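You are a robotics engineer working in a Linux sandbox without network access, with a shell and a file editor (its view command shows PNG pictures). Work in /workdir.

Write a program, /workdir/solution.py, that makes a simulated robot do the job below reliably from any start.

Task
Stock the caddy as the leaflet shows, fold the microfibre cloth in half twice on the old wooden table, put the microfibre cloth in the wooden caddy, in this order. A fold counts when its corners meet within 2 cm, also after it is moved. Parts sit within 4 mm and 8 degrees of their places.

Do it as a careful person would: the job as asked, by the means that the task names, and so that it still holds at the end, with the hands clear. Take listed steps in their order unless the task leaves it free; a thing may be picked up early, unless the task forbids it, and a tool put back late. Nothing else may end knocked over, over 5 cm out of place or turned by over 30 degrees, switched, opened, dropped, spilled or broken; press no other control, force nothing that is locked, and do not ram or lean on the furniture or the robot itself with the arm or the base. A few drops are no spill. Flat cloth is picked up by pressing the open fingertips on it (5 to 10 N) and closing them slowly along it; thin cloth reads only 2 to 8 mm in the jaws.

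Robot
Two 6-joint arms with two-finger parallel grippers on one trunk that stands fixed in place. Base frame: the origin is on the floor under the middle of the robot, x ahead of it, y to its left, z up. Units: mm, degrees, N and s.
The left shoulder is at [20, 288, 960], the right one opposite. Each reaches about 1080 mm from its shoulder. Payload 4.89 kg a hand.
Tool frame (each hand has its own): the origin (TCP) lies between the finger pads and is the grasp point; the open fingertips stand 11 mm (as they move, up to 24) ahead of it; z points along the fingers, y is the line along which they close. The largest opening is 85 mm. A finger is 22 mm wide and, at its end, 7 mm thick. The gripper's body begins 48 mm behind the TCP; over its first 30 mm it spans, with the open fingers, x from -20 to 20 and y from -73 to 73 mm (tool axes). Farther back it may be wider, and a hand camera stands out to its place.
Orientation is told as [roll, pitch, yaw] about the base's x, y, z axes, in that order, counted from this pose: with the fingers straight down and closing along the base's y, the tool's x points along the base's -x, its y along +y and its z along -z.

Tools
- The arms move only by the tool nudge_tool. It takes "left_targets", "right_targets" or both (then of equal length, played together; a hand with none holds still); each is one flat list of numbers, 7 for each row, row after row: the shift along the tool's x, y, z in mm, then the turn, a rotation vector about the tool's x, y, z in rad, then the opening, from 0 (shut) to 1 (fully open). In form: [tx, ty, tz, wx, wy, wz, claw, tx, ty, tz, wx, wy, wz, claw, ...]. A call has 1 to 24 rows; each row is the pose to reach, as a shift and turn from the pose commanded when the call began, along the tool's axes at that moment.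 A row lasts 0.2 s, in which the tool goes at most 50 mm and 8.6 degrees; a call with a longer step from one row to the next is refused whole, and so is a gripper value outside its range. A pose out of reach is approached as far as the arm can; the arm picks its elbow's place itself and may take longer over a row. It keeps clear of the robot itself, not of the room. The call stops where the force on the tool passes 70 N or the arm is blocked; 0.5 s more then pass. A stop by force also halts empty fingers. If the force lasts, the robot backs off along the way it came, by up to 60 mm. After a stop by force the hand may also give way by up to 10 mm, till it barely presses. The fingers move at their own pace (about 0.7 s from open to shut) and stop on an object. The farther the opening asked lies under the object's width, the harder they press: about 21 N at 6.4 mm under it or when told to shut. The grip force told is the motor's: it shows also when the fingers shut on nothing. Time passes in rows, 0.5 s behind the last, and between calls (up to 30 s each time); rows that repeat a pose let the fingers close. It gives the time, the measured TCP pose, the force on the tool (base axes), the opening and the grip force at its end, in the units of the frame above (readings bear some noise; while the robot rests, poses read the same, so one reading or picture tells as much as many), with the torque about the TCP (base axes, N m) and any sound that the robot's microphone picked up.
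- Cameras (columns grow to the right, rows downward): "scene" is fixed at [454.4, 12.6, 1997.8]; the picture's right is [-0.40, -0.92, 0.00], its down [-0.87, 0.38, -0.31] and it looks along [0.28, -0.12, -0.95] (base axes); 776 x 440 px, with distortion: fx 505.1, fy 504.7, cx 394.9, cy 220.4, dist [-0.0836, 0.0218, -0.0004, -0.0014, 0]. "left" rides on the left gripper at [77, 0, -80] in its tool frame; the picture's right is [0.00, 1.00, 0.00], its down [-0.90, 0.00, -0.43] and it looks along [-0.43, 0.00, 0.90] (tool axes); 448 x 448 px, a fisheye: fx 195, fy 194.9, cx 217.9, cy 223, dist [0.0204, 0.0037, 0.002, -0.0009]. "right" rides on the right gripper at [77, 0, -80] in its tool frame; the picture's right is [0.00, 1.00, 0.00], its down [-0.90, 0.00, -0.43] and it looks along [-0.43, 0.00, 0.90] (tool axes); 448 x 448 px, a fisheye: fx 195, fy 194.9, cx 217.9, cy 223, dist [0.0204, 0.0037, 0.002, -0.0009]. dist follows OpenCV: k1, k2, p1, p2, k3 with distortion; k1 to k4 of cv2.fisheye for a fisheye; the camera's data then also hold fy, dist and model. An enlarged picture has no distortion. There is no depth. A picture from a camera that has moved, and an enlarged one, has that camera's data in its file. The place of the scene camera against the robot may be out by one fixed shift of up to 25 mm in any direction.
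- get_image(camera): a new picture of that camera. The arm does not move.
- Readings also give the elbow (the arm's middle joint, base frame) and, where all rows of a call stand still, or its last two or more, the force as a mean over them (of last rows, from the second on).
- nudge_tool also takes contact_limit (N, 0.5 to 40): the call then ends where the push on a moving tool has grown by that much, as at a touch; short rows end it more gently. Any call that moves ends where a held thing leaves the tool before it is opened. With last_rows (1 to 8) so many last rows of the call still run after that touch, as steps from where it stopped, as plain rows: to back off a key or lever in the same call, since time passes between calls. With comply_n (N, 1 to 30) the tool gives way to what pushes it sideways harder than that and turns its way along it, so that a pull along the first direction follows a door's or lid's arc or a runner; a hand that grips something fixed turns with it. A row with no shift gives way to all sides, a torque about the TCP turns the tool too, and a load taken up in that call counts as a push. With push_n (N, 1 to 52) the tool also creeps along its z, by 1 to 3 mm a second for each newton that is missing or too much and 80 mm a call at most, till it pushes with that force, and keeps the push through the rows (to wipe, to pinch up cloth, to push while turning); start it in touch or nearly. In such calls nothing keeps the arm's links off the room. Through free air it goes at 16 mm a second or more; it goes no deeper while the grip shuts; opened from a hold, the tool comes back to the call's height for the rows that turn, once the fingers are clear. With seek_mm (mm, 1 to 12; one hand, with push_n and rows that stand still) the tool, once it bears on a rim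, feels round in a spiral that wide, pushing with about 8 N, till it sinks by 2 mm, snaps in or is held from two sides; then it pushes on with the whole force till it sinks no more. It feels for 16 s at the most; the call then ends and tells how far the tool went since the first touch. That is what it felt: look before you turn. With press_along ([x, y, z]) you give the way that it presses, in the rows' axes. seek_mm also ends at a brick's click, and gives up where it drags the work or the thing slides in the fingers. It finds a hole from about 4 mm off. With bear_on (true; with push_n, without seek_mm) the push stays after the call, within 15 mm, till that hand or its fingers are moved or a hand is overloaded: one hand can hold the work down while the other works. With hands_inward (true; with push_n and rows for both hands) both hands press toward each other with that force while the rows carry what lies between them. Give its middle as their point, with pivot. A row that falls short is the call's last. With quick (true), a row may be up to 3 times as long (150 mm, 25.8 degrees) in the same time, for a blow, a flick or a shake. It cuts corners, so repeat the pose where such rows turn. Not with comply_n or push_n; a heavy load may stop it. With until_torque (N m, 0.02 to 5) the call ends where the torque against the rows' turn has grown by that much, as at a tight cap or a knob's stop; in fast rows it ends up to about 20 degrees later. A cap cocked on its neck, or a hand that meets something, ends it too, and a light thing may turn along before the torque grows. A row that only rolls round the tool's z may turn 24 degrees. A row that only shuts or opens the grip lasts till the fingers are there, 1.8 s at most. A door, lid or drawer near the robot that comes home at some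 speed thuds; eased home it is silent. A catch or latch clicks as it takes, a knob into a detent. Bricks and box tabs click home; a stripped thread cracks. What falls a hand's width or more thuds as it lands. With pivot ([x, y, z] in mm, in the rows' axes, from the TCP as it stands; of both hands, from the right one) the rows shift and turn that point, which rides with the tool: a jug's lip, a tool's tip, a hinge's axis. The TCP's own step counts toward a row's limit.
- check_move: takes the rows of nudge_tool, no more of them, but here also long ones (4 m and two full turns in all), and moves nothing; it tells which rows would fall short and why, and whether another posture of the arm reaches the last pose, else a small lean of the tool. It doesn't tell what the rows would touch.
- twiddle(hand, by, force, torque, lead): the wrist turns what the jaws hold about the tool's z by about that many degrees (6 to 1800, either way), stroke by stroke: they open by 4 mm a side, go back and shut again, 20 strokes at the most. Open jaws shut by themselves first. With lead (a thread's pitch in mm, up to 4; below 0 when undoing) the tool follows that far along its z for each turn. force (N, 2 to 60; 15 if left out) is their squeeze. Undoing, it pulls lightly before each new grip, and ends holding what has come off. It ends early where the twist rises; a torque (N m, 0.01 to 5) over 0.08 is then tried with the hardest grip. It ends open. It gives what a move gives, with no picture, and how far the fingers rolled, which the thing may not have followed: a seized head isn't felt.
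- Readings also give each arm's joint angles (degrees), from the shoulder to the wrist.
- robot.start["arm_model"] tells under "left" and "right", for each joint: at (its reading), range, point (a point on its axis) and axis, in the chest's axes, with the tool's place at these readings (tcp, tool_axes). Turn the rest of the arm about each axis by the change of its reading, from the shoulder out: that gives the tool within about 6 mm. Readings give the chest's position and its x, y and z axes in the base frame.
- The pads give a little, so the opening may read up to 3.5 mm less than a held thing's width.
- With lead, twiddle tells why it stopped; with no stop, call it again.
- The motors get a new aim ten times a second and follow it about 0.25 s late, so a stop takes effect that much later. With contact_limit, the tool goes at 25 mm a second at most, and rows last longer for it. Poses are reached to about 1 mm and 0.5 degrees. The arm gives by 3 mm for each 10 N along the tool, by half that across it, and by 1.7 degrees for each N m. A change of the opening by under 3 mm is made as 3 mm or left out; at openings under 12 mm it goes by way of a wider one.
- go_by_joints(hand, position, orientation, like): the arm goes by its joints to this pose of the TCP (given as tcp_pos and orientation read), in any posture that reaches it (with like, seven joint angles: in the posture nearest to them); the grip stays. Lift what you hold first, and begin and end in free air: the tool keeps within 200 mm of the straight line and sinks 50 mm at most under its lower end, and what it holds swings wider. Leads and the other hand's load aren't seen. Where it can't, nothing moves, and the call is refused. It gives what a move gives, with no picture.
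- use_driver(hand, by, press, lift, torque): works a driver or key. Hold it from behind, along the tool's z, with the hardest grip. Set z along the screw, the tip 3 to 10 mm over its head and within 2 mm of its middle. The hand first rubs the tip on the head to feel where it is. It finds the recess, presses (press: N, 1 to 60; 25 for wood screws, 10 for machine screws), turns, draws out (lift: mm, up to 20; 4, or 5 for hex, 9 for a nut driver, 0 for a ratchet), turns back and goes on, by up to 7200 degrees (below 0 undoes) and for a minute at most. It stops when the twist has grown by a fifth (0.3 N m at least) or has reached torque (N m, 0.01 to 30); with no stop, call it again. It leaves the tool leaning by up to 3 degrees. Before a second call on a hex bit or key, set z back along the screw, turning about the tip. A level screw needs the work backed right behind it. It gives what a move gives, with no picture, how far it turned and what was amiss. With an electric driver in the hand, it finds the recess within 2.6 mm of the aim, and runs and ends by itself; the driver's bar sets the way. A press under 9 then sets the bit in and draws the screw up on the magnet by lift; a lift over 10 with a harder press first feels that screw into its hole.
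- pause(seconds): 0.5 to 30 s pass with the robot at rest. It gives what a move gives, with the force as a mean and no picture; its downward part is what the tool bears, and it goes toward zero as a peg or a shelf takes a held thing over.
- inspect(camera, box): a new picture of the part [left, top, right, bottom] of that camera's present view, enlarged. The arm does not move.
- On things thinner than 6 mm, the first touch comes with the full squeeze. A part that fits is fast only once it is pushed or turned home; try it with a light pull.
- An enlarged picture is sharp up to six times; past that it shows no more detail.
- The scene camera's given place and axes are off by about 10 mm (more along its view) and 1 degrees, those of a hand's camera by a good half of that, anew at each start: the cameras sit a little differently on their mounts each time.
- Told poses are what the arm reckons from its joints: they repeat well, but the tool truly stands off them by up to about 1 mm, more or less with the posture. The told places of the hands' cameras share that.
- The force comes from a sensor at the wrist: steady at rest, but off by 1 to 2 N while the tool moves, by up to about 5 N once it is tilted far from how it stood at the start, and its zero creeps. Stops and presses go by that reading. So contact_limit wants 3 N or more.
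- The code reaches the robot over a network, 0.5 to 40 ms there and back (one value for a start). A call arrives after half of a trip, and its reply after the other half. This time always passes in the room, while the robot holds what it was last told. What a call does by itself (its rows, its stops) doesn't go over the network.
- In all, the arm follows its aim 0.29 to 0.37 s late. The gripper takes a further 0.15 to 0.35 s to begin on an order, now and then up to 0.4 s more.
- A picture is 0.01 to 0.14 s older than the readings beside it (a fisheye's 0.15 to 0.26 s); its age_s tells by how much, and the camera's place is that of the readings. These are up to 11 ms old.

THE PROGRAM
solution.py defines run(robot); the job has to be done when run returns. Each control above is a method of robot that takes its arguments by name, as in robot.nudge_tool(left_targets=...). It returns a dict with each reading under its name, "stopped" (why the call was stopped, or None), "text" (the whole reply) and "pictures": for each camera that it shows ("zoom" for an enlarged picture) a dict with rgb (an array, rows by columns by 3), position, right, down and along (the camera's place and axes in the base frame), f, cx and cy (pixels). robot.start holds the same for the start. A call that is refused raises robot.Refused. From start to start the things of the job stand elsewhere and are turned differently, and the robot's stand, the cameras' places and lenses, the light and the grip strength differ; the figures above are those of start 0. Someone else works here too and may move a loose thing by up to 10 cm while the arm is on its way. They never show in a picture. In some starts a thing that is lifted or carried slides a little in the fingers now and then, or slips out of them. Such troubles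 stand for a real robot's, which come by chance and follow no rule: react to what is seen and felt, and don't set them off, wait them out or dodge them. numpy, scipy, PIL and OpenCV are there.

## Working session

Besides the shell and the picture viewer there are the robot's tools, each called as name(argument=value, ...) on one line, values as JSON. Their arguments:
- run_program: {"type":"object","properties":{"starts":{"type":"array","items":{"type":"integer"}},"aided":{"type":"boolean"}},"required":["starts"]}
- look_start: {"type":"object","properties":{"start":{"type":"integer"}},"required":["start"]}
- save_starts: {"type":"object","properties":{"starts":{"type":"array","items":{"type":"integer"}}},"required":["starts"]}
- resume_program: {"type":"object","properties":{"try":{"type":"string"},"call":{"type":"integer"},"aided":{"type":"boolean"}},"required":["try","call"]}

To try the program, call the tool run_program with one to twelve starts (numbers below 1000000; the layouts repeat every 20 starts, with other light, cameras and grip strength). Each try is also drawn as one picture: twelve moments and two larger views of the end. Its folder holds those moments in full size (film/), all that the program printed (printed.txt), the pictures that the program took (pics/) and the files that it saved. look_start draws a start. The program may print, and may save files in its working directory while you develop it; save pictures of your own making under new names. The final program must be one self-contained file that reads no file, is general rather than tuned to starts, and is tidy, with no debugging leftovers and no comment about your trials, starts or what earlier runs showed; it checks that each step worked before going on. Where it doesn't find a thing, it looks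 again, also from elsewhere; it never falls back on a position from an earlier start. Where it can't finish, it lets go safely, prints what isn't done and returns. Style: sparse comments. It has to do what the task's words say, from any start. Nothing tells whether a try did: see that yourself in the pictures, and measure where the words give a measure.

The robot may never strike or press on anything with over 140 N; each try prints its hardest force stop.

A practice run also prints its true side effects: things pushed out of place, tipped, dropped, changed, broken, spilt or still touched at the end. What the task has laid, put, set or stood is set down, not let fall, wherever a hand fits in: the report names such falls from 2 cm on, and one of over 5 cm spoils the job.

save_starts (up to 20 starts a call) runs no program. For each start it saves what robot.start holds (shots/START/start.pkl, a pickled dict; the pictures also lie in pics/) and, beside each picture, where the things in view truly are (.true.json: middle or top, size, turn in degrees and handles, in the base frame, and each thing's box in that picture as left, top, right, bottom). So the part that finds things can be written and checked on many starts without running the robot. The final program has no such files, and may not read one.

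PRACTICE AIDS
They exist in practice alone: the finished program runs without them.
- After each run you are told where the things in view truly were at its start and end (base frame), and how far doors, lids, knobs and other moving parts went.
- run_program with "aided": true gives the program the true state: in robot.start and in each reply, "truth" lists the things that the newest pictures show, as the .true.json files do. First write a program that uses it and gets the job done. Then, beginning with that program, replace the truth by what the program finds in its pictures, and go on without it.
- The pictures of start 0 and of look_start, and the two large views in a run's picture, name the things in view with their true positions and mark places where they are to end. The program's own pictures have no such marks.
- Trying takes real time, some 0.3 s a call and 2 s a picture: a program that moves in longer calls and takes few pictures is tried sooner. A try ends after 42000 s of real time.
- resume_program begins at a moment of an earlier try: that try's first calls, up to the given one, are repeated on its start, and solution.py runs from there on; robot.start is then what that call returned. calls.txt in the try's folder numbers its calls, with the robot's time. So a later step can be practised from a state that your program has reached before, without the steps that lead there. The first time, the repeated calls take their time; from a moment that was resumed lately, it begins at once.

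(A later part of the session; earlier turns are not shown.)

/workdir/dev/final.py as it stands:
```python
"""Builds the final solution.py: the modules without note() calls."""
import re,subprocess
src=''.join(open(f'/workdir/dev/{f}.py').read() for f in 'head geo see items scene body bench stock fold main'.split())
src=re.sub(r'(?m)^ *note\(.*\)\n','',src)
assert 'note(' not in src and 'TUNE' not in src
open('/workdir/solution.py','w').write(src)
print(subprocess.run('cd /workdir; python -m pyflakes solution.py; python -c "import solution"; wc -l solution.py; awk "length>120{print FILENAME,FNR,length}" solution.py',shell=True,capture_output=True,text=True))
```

```bash
cd /workdir && python dev/final.py && python dev/lint.py; awk 'length>120' solution.py; wc -l solution.py; cp solution.py bak/solution_081.py; cat dev/j76.py; df -h . | tail -1
```

```text
CompletedProcess(args='cd /workdir; python -m pyflakes solution.py; python -c "import solution"; wc -l solution.py; awk "length>120{print FILENAME,FNR,length}" solution.py', returncode=0, stdout='1684 solution.py\n', stderr='
python3.13: No module named pyflakes\n')
unused def run
1684 solution.py
import numpy as np
exec(open('/workdir/dev/j28.py').read().split("\nR={")[0])
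R={684:([690,-134,-87],[[813,-185,786],[808,-69,782],[766,-130,812],[762,-207,807],[827,-126,815],[754,-54,809]],[[557,-208,769],[569,-213,777],[567,-212,759],[562,-203,764]]),
685:([678,-143,-90],[[799,-199,786],[800,-84,782],[754,-142,812],[747,-219,807],[816,-142,815],[748,-66,809]],[[538,-208,767],[549,-213,777],[555,-212,759],[546,-202,763]]),
686:([722,-184,-87],[[844,-236,786],[841,-121,782],[797,-181,812],[795,-258,807],[859,-177,815],[787,-105,809]],[[585,-267,766],[597,-264,776],[601,-263,759],[594,-268,763]]),
687:([748,-131,-89],[[869,-185,786],[869,-70,782],[823,-129,812],[818,-205,807],[885,-127,815],[815,-54,809]],[[606,-208,768],[621,-206,777],[615,-204,759],[613,-209,764]]),
688:([687,-43,-90],[[807,-101,786],[810,14,782],[763,-43,812],[756,-120,807],[824,-43,815],[756,32,809]],[[545,-114,767],[556,-115,777],[559,-115,759],[550,-108,763]]),
689:([632,-158,-90],[[752,-217,786],[755,-101,782],[709,-159,812],[702,-234,807],[770,-158,815],[701,-82,809]],[[500,-232,767],[511,-229,776],[514,-222,759],[508,-226,763]]),
691:([634,-137,-91],[[753,-198,786],[758,-81,782],[710,-139,812],[700,-215,807],[772,-140,815],[705,-62,809]],[[496,-199,767],[507,-206,777],[510,-203,759],[506,-195,764]]),
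692:([648,-145,-90],[[769,-202,786],[770,-86,782],[724,-145,812],[717,-220,807],[786,-144,815],[716,-68,809]],[[508,-214,769],[519,-218,777],[515,-218,759],[513,-213,764]]),
693:([654,-130,-90],[[774,-188,786],[775,-72,782],[730,-130,812],[723,-206,807],[791,-128,815],[722,-54,809]],[[519,-212,767],[529,-212,776],[532,-209,759],[524,-205,763]]),
694:([731,-183,-88],[[854,-236,786],[851,-120,782],[807,-180,812],[802,-256,807],[868,-176,815],[796,-103,809]],[[596,-254,767],[607,-261,777],[610,-260,759],[604,-252,764]]),
695:([641,-94,-90],[[762,-151,786],[763,-35,782],[717,-94,812],[710,-169,807],[778,-92,815],[709,-16,809]],[[510,-163,769],[522,-169,777],[523,-167,759],[517,-157,764]])}
for s,(c,i,k) in R.items(): show(s,k); seats(s,np.array(c,float),i)
/dev/vda        252G  7.5G   74G  10% /
```

```bash
cd /workdir; cat solution.py | sed -n 1,420p
```

```text
"""Stock the caddy as its leaflet shows, fold the cloth in half twice and lay it in the caddy."""
from collections import namedtuple
from contextlib import suppress
from functools import partial

import cv2
import numpy as np
from scipy.ndimage import gaussian_filter1d, maximum_filter
from scipy.optimize import least_squares
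from scipy.sparse import coo_matrix
from scipy.sparse.csgraph import dijkstra
from scipy.spatial.distance import cdist
from scipy.spatial.transform import Rotation as Rot

HANDS = ('left', 'right')
BASES = {'left': np.array([60.0, 420.0, 960.0]), 'right': np.array([60.0, -420.0, 960.0])}
OUTWARD = {'left': np.array([0.0, 130.0, 0.0]), 'right': np.array([0.0, -130.0, 0.0])}
UP = np.array([0.0, 0.0, 1.0])
TABLE = 750.0
RIM, FLOOR = TABLE + 30, TABLE + 6
LIFT = 20.0
ABOVE_ALL = TABLE + 140

# In the leaflet's order. hole: x, y, radius in the caddy's frame (x toward the holes).
# parts: stacked cylinders (from, to, radius, colour). hold: height and width where it is gripped.
Kind = namedtuple('Kind', 'name hole hold parts')
KINDS = [
    Kind('screw jar', (120, -58, 28), (44, 56),
         ((1.5, 27.5, 27, 'orange'), (27.5, 49, 27.2, 'any'), (49, 52, 26, 'orange'), (52, 59, 28, 'orange'),
          (59, 61, 26.5, 'orange'))),
    Kind('grease tub', (122, 58, 24), (40, 48),
         ((1.5, 44, 23, 'green'), (44, 50, 24, 'green'), (50, 52, 22.5, 'green'))),
    Kind('cleaner can', (76, 0, 20), (76, 38),
         ((1.5, 87, 19, 'blue'), (87, 90, 17, 'blue'), (90, 109, 18, 'white'), (109, 112, 15.6, 'white'))),
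    Kind('oil bottle', (69, -76, 16), (52, 30),
         ((1.5, 68, 15, 'yellow'), (68, 79.5, 7.7, 'red'), (79.5, 90, 3.6, 'red'), (90, 102, 1.8, 'red'))),
    Kind('torch', (138, 1, 14), (99, 31),
         ((1.5, 94, 13, 'black'), (94, 116, 15.5, 'black'), (116, 117.5, 13, 'white'))),
    Kind('brush', (69, 76, 12), (51, 22),
         ((1.5, 61, 11, 'red'), (61, 75.5, 10.3, 'steel'), (75.5, 87, 10.5, 'grey'), (87, 96, 11.5, 'grey'),
          (96, 107, 8.7, 'grey'))),
]
# Hue rises from the first figure to the second and falls from the third to the fourth; then saturation's rise.
HUES = {'red': (-20, -8, 12, 17, (0.3, 0.5)), 'orange': (8, 13, 23, 28, (0.2, 0.45)),
        'yellow': (34, 39, 54, 64, (0.52, 0.66)), 'green': (70, 100, 165, 185, (0.08, 0.2)),
        'blue': (192, 206, 235, 255, (0.14, 0.3))}


class Failed(Exception):
    """The job can't go on."""


class Retry(Exception):
    """This attempt at a step came to nothing."""


def unit(v):
    v = np.asarray(v, float)
    return v / np.maximum(np.linalg.norm(v, axis=-1, keepdims=True), 1e-9)


def at(p, z):
    return np.array([p[0], p[1], z], float)


def apart(P, q):
    """Level distance."""
    return np.linalg.norm(np.asarray(P)[..., :2] - np.asarray(q)[..., :2], axis=-1)


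def turn(deg, axis=UP):
    return Rot.from_rotvec(unit(axis) * np.radians(deg)).as_matrix()


def tool(yaw=0.0, pitch=0.0, roll=0.0):
    return Rot.from_euler('xyz', [roll, pitch, yaw], degrees=True).as_matrix() @ np.diag([-1.0, 1.0, -1.0])


def rotvec(R):
    return Rot.from_matrix(R).as_rotvec()


def heading(v):
    return float(np.degrees(np.arctan2(v[1], v[0])))


def ramp(x, a, b):
    return np.clip((x - a) / (b - a), 0, 1)


def grid(*axes):
    return np.stack(np.meshgrid(*axes, indexing='ij'), -1).astype(float)


def ring(n):
    a = np.linspace(0, 2 * np.pi, n, endpoint=False)
    return np.c_[np.cos(a), np.sin(a), np.zeros(n)]


def tips(width):
    """How far the fingertips stand ahead of the TCP."""
    return float(np.interp(width, [0, 21, 42, 64, 85], [24, 24, 22.1, 17.7, 10.7]))


def hand_boxes(width):
    """Fingertips, fingers, links, body, wrist and camera as boxes in the tool's frame."""
    w, t = width / 2, tips(width)
    return np.array([[[-12, w, t - 10], [12, w + 8, t]],
                     [[-12, -w - 8, t - 10], [12, -w, t]],
                     [[-12, w, t - 38], [12, w + 13, t - 10]],
                     [[-12, -w - 13, t - 38], [12, -w, t - 10]],
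                     [[-20, w + 1, -48], [20, w + 29, t - 36]],
                     [[-20, -w - 29, -48], [20, -w - 1, t - 36]],
                     [[-20, -73, -78], [20, 73, -48]],
                     [[-38, -65, -110], [38, 65, -78]],
                     [[-54, -45, -290], [45, 45, -78]],
                     [[38, -26, -120], [102, 26, -58]]], float)


def underhang(R, width):
    """How far the hand reaches below the TCP."""
    boxes = hand_boxes(width)
    return -np.minimum(boxes[:, 0] * R[2], boxes[:, 1] * R[2]).sum(1).min()


def wrist(hand, p, R):
    """The two joints behind the hand, the link that leads on from them and the normal of the arm's plane."""
    side = 1 if hand == 'left' else -1
    w = p - 242 * R[:, 2] - BASES[hand]
    a = np.arctan2(w[..., 1], w[..., 0]) + side * np.arcsin(134 / np.maximum(np.hypot(w[..., 0], w[..., 1]), 134))
    across = np.stack([-np.sin(a), np.cos(a), 0 * a], -1)
    link = unit(np.cross(R[:, 2], across))
    return BASES[hand] + w - 100 * link + np.array([0 * across, 134 * side * across]), link, across


def posture(hand, p, R):
    """The arm's spare reach, its wrist roll and its wrist bend (degrees) at a pose of the TCP."""
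    joints, link, across = wrist(hand, p, R)
    arm = joints[1] - BASES[hand]
    spare = np.minimum(817 - np.linalg.norm(arm, axis=-1), (arm * np.cross(across, UP)).sum(-1) - 130)
    return spare, np.degrees(np.arctan2(link @ R[:, 1], -link @ R[:, 0])), np.degrees(np.arccos(across @ R[:, 2]))


def reachable(hand, p, R, spare=6):
    left, roll, bend = posture(hand, p, R)
    return (left > spare) & (np.abs(roll) < 164 + 8 * (spare < 4)) & (np.abs(bend - 90) < 62 + 4 * (spare < 4))


def leaned(hand, p, R, pivot=None):
    """The pose, tipped about a point (the fingertips) toward the arm's base as far as it takes to be in reach."""
    pivot = p + tips(0) * R[:, 2] if pivot is None else pivot
    for angle in range(0, 37, 2):
        S = turn(angle, np.cross(UP, BASES[hand] - p))
        if reachable(hand, pivot + S @ (p - pivot), S @ R):
            break
    return pivot + S @ (p - pivot), S @ R


def clearance(p, R, width, points):
    """Least distance, up to 40, of the right hand and wrist from the points and from just under the table's top."""
    joints = wrist('right', p, R)[0]
    least = min(40.0, p[2] - underhang(R, width) - TABLE + 8, joints[:, 2].min() - 62 - TABLE,
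                cdist(joints, points).min() - 62)
    q = (points - p) @ R
    q = q[(np.abs(q[:, 0] - 24) < 120) & (np.abs(q[:, 1]) < 115) & (q[:, 2] < 65)]
    boxes = hand_boxes(width)
    d = np.abs(q[:, None] - boxes.mean(1)) - (boxes[:, 1] - boxes[:, 0]) / 2
    return (np.linalg.norm(np.maximum(d, 0), axis=2) + np.minimum(d.max(2), 0)).min(initial=least)


def way(hand, p0, R0, p1, R1):
    """A straight move that turns about the upright the way the wrist allows: pose(t), length, angle."""
    q = Rot.from_matrix(R1 @ R0.T).as_quat()
    twist = (np.degrees(2 * np.arctan2(q[2], q[3])) + 180) % 360 - 180
    wanted = posture(hand, p0, R0)[1] - posture(hand, p1, R1)[1]
    twist += 360 * np.round((wanted - twist) / 360)
    lean = rotvec(R0.T @ turn(-twist) @ R1)
    shift = np.asarray(p1, float) - p0

    def pose(t):
        return p0 + t * shift, turn(t * twist) @ R0 @ Rot.from_rotvec(t * lean).as_matrix()

    return pose, np.linalg.norm(shift), abs(twist) + np.degrees(np.linalg.norm(lean))


def hand_cloud(width):
    return np.vstack([grid(*(np.linspace(a, b, int((b - a) / 9) + 2) for a, b in box.T)).reshape(-1, 3)
                      for box in hand_boxes(width)])


def lowest_levels(tops, cell, shape):
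    """For each cell of a height map, the least height of the shape's origin that keeps it on top."""
    shape = shape[np.argsort(shape[:, 2])]
    offsets, first = np.unique(np.round(shape[:, :2] / cell).astype(int), axis=0, return_index=True)
    pad = np.abs(offsets).max()
    padded, levels = np.pad(tops, pad), np.zeros_like(tops)
    for (i, j), z in zip(offsets + pad, shape[first, 2]):
        np.maximum(levels, padded[i:i + tops.shape[0], j:j + tops.shape[1]] - np.float32(z), out=levels)
    return levels


def cheapest_path(costs, heights, start, end):
    """The indices of the cheapest path through a grid of (turn, x, y); climbing counts as way."""
    index = np.arange(costs.size).reshape(costs.shape)
    cuts = {-1: (slice(1, None), slice(None, -1)), 0: (slice(None), slice(None)), 1: (slice(None, -1), slice(1, None))}
    weights, rows, columns = [], [], []
    for step in ((1, 0, 0), (0, 1, 0), (0, 0, 1), (0, 1, 1), (0, 1, -1)):
        a, b = zip(*(cuts[s] for s in step))
        weight = (costs[a] + costs[b]) * (np.linalg.norm(step) + np.abs(heights[a] - heights[b]))
        for values, part in ((weights, weight), (rows, index[a]), (columns, index[b])):
            values.append(part[np.isfinite(weight)])
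    graph = coo_matrix((np.concatenate(weights), (np.concatenate(rows), np.concatenate(columns))), (costs.size,) * 2)
    before = dijkstra(graph.tocsr(), False, index[end], True)[1]
    path = [index[start]]
    while before[path[-1]] >= 0:
        path.append(before[path[-1]])
    return np.unravel_index(path, costs.shape) if path[-1] == index[end] else None


def route(start, end, shape, points, ground, margin, nearest):
    """Poses that take a shape in the right hand from start to above end, low over the ground and round the points."""
    (p0, R0), (p1, R1) = start, end
    pose, _, angle = way('right', p0, R0, p1, R1)
    poses = [pose(t) for t in np.linspace(0, 1, int(angle / 10) + 2)]
    cell, low, high = max(4, margin / 2), np.minimum(p0, p1), np.maximum(p0, p1)
    cells = grid(*(np.arange(a - 300, b + 300, cell) for a, b in zip(low[:2], high[:2])), [0])[:, :, 0]

    def index(P):
        steps = np.round((P - cells[0, 0])[..., :2] / cell).astype(int)
        return tuple(np.clip(steps, 0, np.array(cells.shape[:2]) - 1).T)

    tops, k = ground(cells).astype('f4'), 2 * int(margin / cell) + 1
    under = cv2.erode(tops, np.ones((7, 7), 'u1'))
    np.maximum.at(tops, index(points), points[:, 2])
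    tops = cv2.dilate(tops, cv2.getStructuringElement(cv2.MORPH_ELLIPSE, (k, k)))
    corner = [min(low[0] - cell, max(nearest, low[0] - 150)), low[1] - 15, 0]
    allowed = ((cells >= corner) & (cells <= high + 120)).all(-1)
    levels, costs = np.zeros((2, len(poses), *tops.shape), 'f4')
    ball = 62 * unit(grid(np.arange(-8, 9), np.arange(-8, 9), [-4]).reshape(-1, 3))
    for i, (p, R) in enumerate(poses):
        joints = [joint - p + ball for joint in wrist('right', p, R)[0]]
        levels[i] = lowest_levels(tops, cell, np.vstack([shape @ R.T, *joints])) + LIFT
        bottom = levels[i] + (shape @ R[2]).min()
        ok = allowed & (bottom < ABOVE_ALL + 25)
        ok[ok] = reachable('right', cells[ok] + np.outer(levels[i][ok], UP), R, 2)
        costs[i] = np.where(ok, 1 + np.maximum(bottom - under, LIFT) / 6, np.inf)
    path = cheapest_path(costs, levels / cell, (0, *index(p0)), (len(poses) - 1, *index(p1)))
    if path is None:
        return None
    places = np.vstack([p0, cells[path[1:]][1:-1], p1])
    heights = maximum_filter(levels[path], 5, mode='nearest')
    return [(at(places[i], heights[i]), poses[path[0][i]][1]) for i in [*range(0, len(heights) - 1, 2), -1]]


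class Boxes:
    """Boxes in a frame, as something that hides the view."""

    def __init__(self, p, R, boxes):
        self.p, self.R, self.boxes = p, R, np.array(boxes, float)

    def blocks(self, eye, P, grow=0.0):
        o, d = (eye - self.p) @ self.R, (P - eye) @ self.R
        d = np.where(np.abs(d) < 1e-6, 1e-6, d)
        hit = np.zeros(P.shape[:-1], bool)
        for low, high in self.boxes:
            a, b = (low - grow - o) / d, (high + grow - o) / d
            enter, leave = np.minimum(a, b).max(-1), np.maximum(a, b).min(-1)
            hit |= (enter <= leave) & (enter <= 1) & (leave >= 0)
        return hit


class View:
    """A picture with its camera. fix: how that camera truly sits (shift, turn), in its own axes."""

    def __init__(self, pic, fix, hand=None):
        self.pic, self.hand = pic, hand
        self.rgb = np.asarray(pic['rgb'])
        self.f = np.array([pic['f'], pic.get('fy', pic['f'])], float)
        self.c = np.array([pic['cx'], pic['cy']]) - 0.5
        self.fisheye = pic.get('model') == 'fisheye'
        self.told = Rot.from_matrix(np.array([pic[k] for k in ('right', 'down', 'along')], float).T)
        self.tone = np.sqrt(self.rgb.astype('f4'))
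        self.tints = None
        self.mount(fix)

    def mount(self, fix):
        self.eye = np.asarray(self.pic['position'], float) + self.told.apply(fix[:3])
        self.axes = (self.told * Rot.from_rotvec(fix[3:])).as_matrix()

    def project(self, P):
        d = (P - self.eye) @ self.axes
        if self.fisheye:
            r = np.maximum(np.hypot(d[..., 0], d[..., 1]), 1e-9)
            a = np.minimum(np.arctan2(r, d[..., 2]), 1.5)
            s = a * np.polyval([*self.pic['dist'][::-1], 1], a * a) / r
        else:
            s = 1 / np.maximum(d[..., 2], 1e-3)
        return d[..., :2] * s[..., None] * self.f + self.c

    def inside(self, uv):
        ok = ((uv > 4) & (uv < np.array(self.rgb.shape[1::-1]) - 5)).all(-1)
        return ok & (np.linalg.norm(uv - self.c, axis=-1) < 212) if self.fisheye else ok

    def sees(self, P, things=()):
        """Which points are in the picture, hidden neither by the hand nor by the things."""
        p, R, width = self.hand
        ok = self.inside(self.project(P)) & ~Boxes(p, R, hand_boxes(width)[:-1]).blocks(self.eye, P)
        for thing in things:
            ok &= ~thing.blocks(self.eye, P, 1.5)
        return ok

    def flat(self, image, P):
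        uv = self.project(P).astype('f4')
        return cv2.remap(image, uv[..., 0], uv[..., 1], cv2.INTER_LINEAR, borderMode=cv2.BORDER_REPLICATE)

    def tint(self, colour):
        """How well each pixel fits a colour, from 0 to 1."""
        if self.tints is None:
            h, s, v = cv2.split(cv2.cvtColor(cv2.GaussianBlur(self.rgb.astype('f4') / 255, (0, 0), 0.6),
                                             cv2.COLOR_RGB2HSV))
            h, burnt, v = (h + 60) % 360 - 60, ramp(v, 0.9, 0.97), v / np.percentile(v, 85)
            self.tints = {name: ramp(h, a, b) * ramp(h, d, c) * ramp(s, *strong) * ramp(v, 0.06, 0.14)
                          for name, (a, b, c, d, strong) in HUES.items()}
            light_yellow = burnt * ramp(h, 48, 54) * ramp(h, 68, 62) * ramp(s, 0.14, 0.28)
            self.tints.update(white=ramp(s, 0.36, 0.16) * ramp(v, 0.25, 0.55), any=np.ones_like(v),
                              black=ramp(v, 0.5, 0.33) * ramp(s, 0.55, 0.38), pale=1 - s,
                              grey=ramp(v, 0.85, 0.55) * ramp(s * ramp(v, 0, 0.3), 0.4, 0.24),
                              steel=1 - 0.8 * self.tints['red'], burnt=burnt * ramp(s, 0.45, 0.3),
                              yellow=np.maximum(self.tints['yellow'], light_yellow))
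        return self.tints[colour]

    def shows(self, colour, P):
        uv = np.clip(np.round(self.project(P)).astype(int), 0, np.array(self.rgb.shape[1::-1]) - 1)
        return self.tint(colour)[uv[..., 1], uv[..., 0]]

    def edges(self, P, T, reach, image=None):
        """The strongest edge within reach (px) of each point, across its tangent: place, normal, strength."""
        uv = self.project(P)
        t = unit(self.project(P + 0.2 * T) - uv)
        n = t[:, ::-1] * [1, -1]
        s = np.arange(-reach - 2.5, reach + 2.6, 0.5)
        cut = 0
        for k in (-1, 0, 1):
            q = ((uv + k * t)[:, None] + n[:, None] * s[:, None]).astype('f4')
            cut = cut + cv2.remap(self.tone if image is None else image, q[..., 0], q[..., 1], cv2.INTER_CUBIC,
                                  borderMode=cv2.BORDER_REPLICATE) / 3
        g = np.linalg.norm(np.atleast_3d(gaussian_filter1d(cut, 1.5, axis=1, order=1)), axis=2)
        peaks = g * (g >= maximum_filter(g, (1, 3))) * np.exp(-0.5 * (s / reach) ** 2)
        i = np.argmax(peaks[:, 4:-4], 1) + 4
        a, b, c = (g[np.arange(len(i)), i + k] for k in (-1, 0, 1))
        off = s[i] + 0.5 * np.clip(0.5 * (a - c) / np.minimum(a - 2 * b + c, -1e-6), -1, 1)
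        return uv + n * off[:, None], n, b * (b >= np.maximum(a, c))

    def contrast(self, P, T, shifts):
        """For each shift of the points, how much of them lies on edges along their tangents, from 0 to 1."""
        step = max(1.0, 1.2 * self.f[0] / np.linalg.norm(P.mean(0) - self.eye))
        n = unit(self.project(P + 0.2 * T) - self.project(P))[:, ::-1] * [step, -step]
        uv = self.project(P + shifts[:, None])
        a, b = (cv2.remap(self.tone, *cv2.split((uv + s * n).astype('f4')), cv2.INTER_LINEAR,
                          borderMode=cv2.BORDER_REPLICATE) for s in (-1, 1))
        change = np.linalg.norm(a - b, axis=2)
        return (change / (change + 1.2)).mean(1)

    def misfit(self, P, found, normals):
        return ((self.project(P) - found) * normals).sum(1)

    def support(self, P, T, mm=0.7):
        """How well an edge bears out each point, from 0 to 1."""
        slack = max(0.8, mm * self.f[0] / np.median(np.linalg.norm(P - self.eye, axis=1)))
        found, n, strength = self.edges(P, T, 3 * slack)
        return ramp(strength, 0.04, 0.14) * ramp(np.abs(self.misfit(P, found, n)), 1.6 * slack, 0.6 * slack)


def solve(residuals, x, scale=0.7):
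    """Least squares that shrugs off outliers."""
    for loss in ('soft_l1', 'cauchy'):
        x = x + least_squares(lambda d: residuals(x + d), np.zeros(len(x)), loss=loss, f_scale=scale,
                              x_scale='jac', max_nfev=25).x
    return x


def track(view, pose, outline, place, reaches, prior=None):
    """Fits pose to the picture's edges. outline(pose) gives model points and tangents, place their frame."""
    for reach in reaches:
        P, T = outline(pose)
        if len(P) < 12:
            break
        o, R = place(pose)
        scale = view.f[0] / np.median(np.linalg.norm(o + P @ R.T - view.eye, axis=1))
        found, n, strength = view.edges(o + P @ R.T, T @ R.T, max(1.5, reach * scale))
        weight = ramp(strength, 0.03, 0.15)

        def residuals(q):
            o, R = place(q)
            return np.r_[weight * view.misfit(o + P @ R.T, found, n), prior(q) if prior else []]

        pose = solve(residuals, pose, max(0.6, 0.25 * scale))
    return pose


def caddy_frame(pose):
    return np.array([pose[0], pose[1], pose[3]]), turn(pose[2])


def caddy_edges(filled):
    """Points and tangents of the edges of the caddy's top."""
    P, T = [], []
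    for kind in KINDS:
        if kind not in filled:
            x, y, r = kind.hole
            P.append([x, y, 0] + r * ring(40))
            T.append(np.cross(UP, ring(40)))
    for x0, x1, y in ((-160, 160, 103), (-154, 45, 97)):
        corners = np.array([[x0, -y, 0], [x1, -y, 0], [x1, y, 0], [x0, y, 0]], float)
        for a, b in zip(corners, np.roll(corners, -1, 0)):
            P.append(np.linspace(a, b, int(np.linalg.norm(b - a) / 5))[1:-1])
            T.append(np.tile(unit(b - a), (len(P[-1]), 1)))
    return np.vstack(P), np.vstack(T)
```

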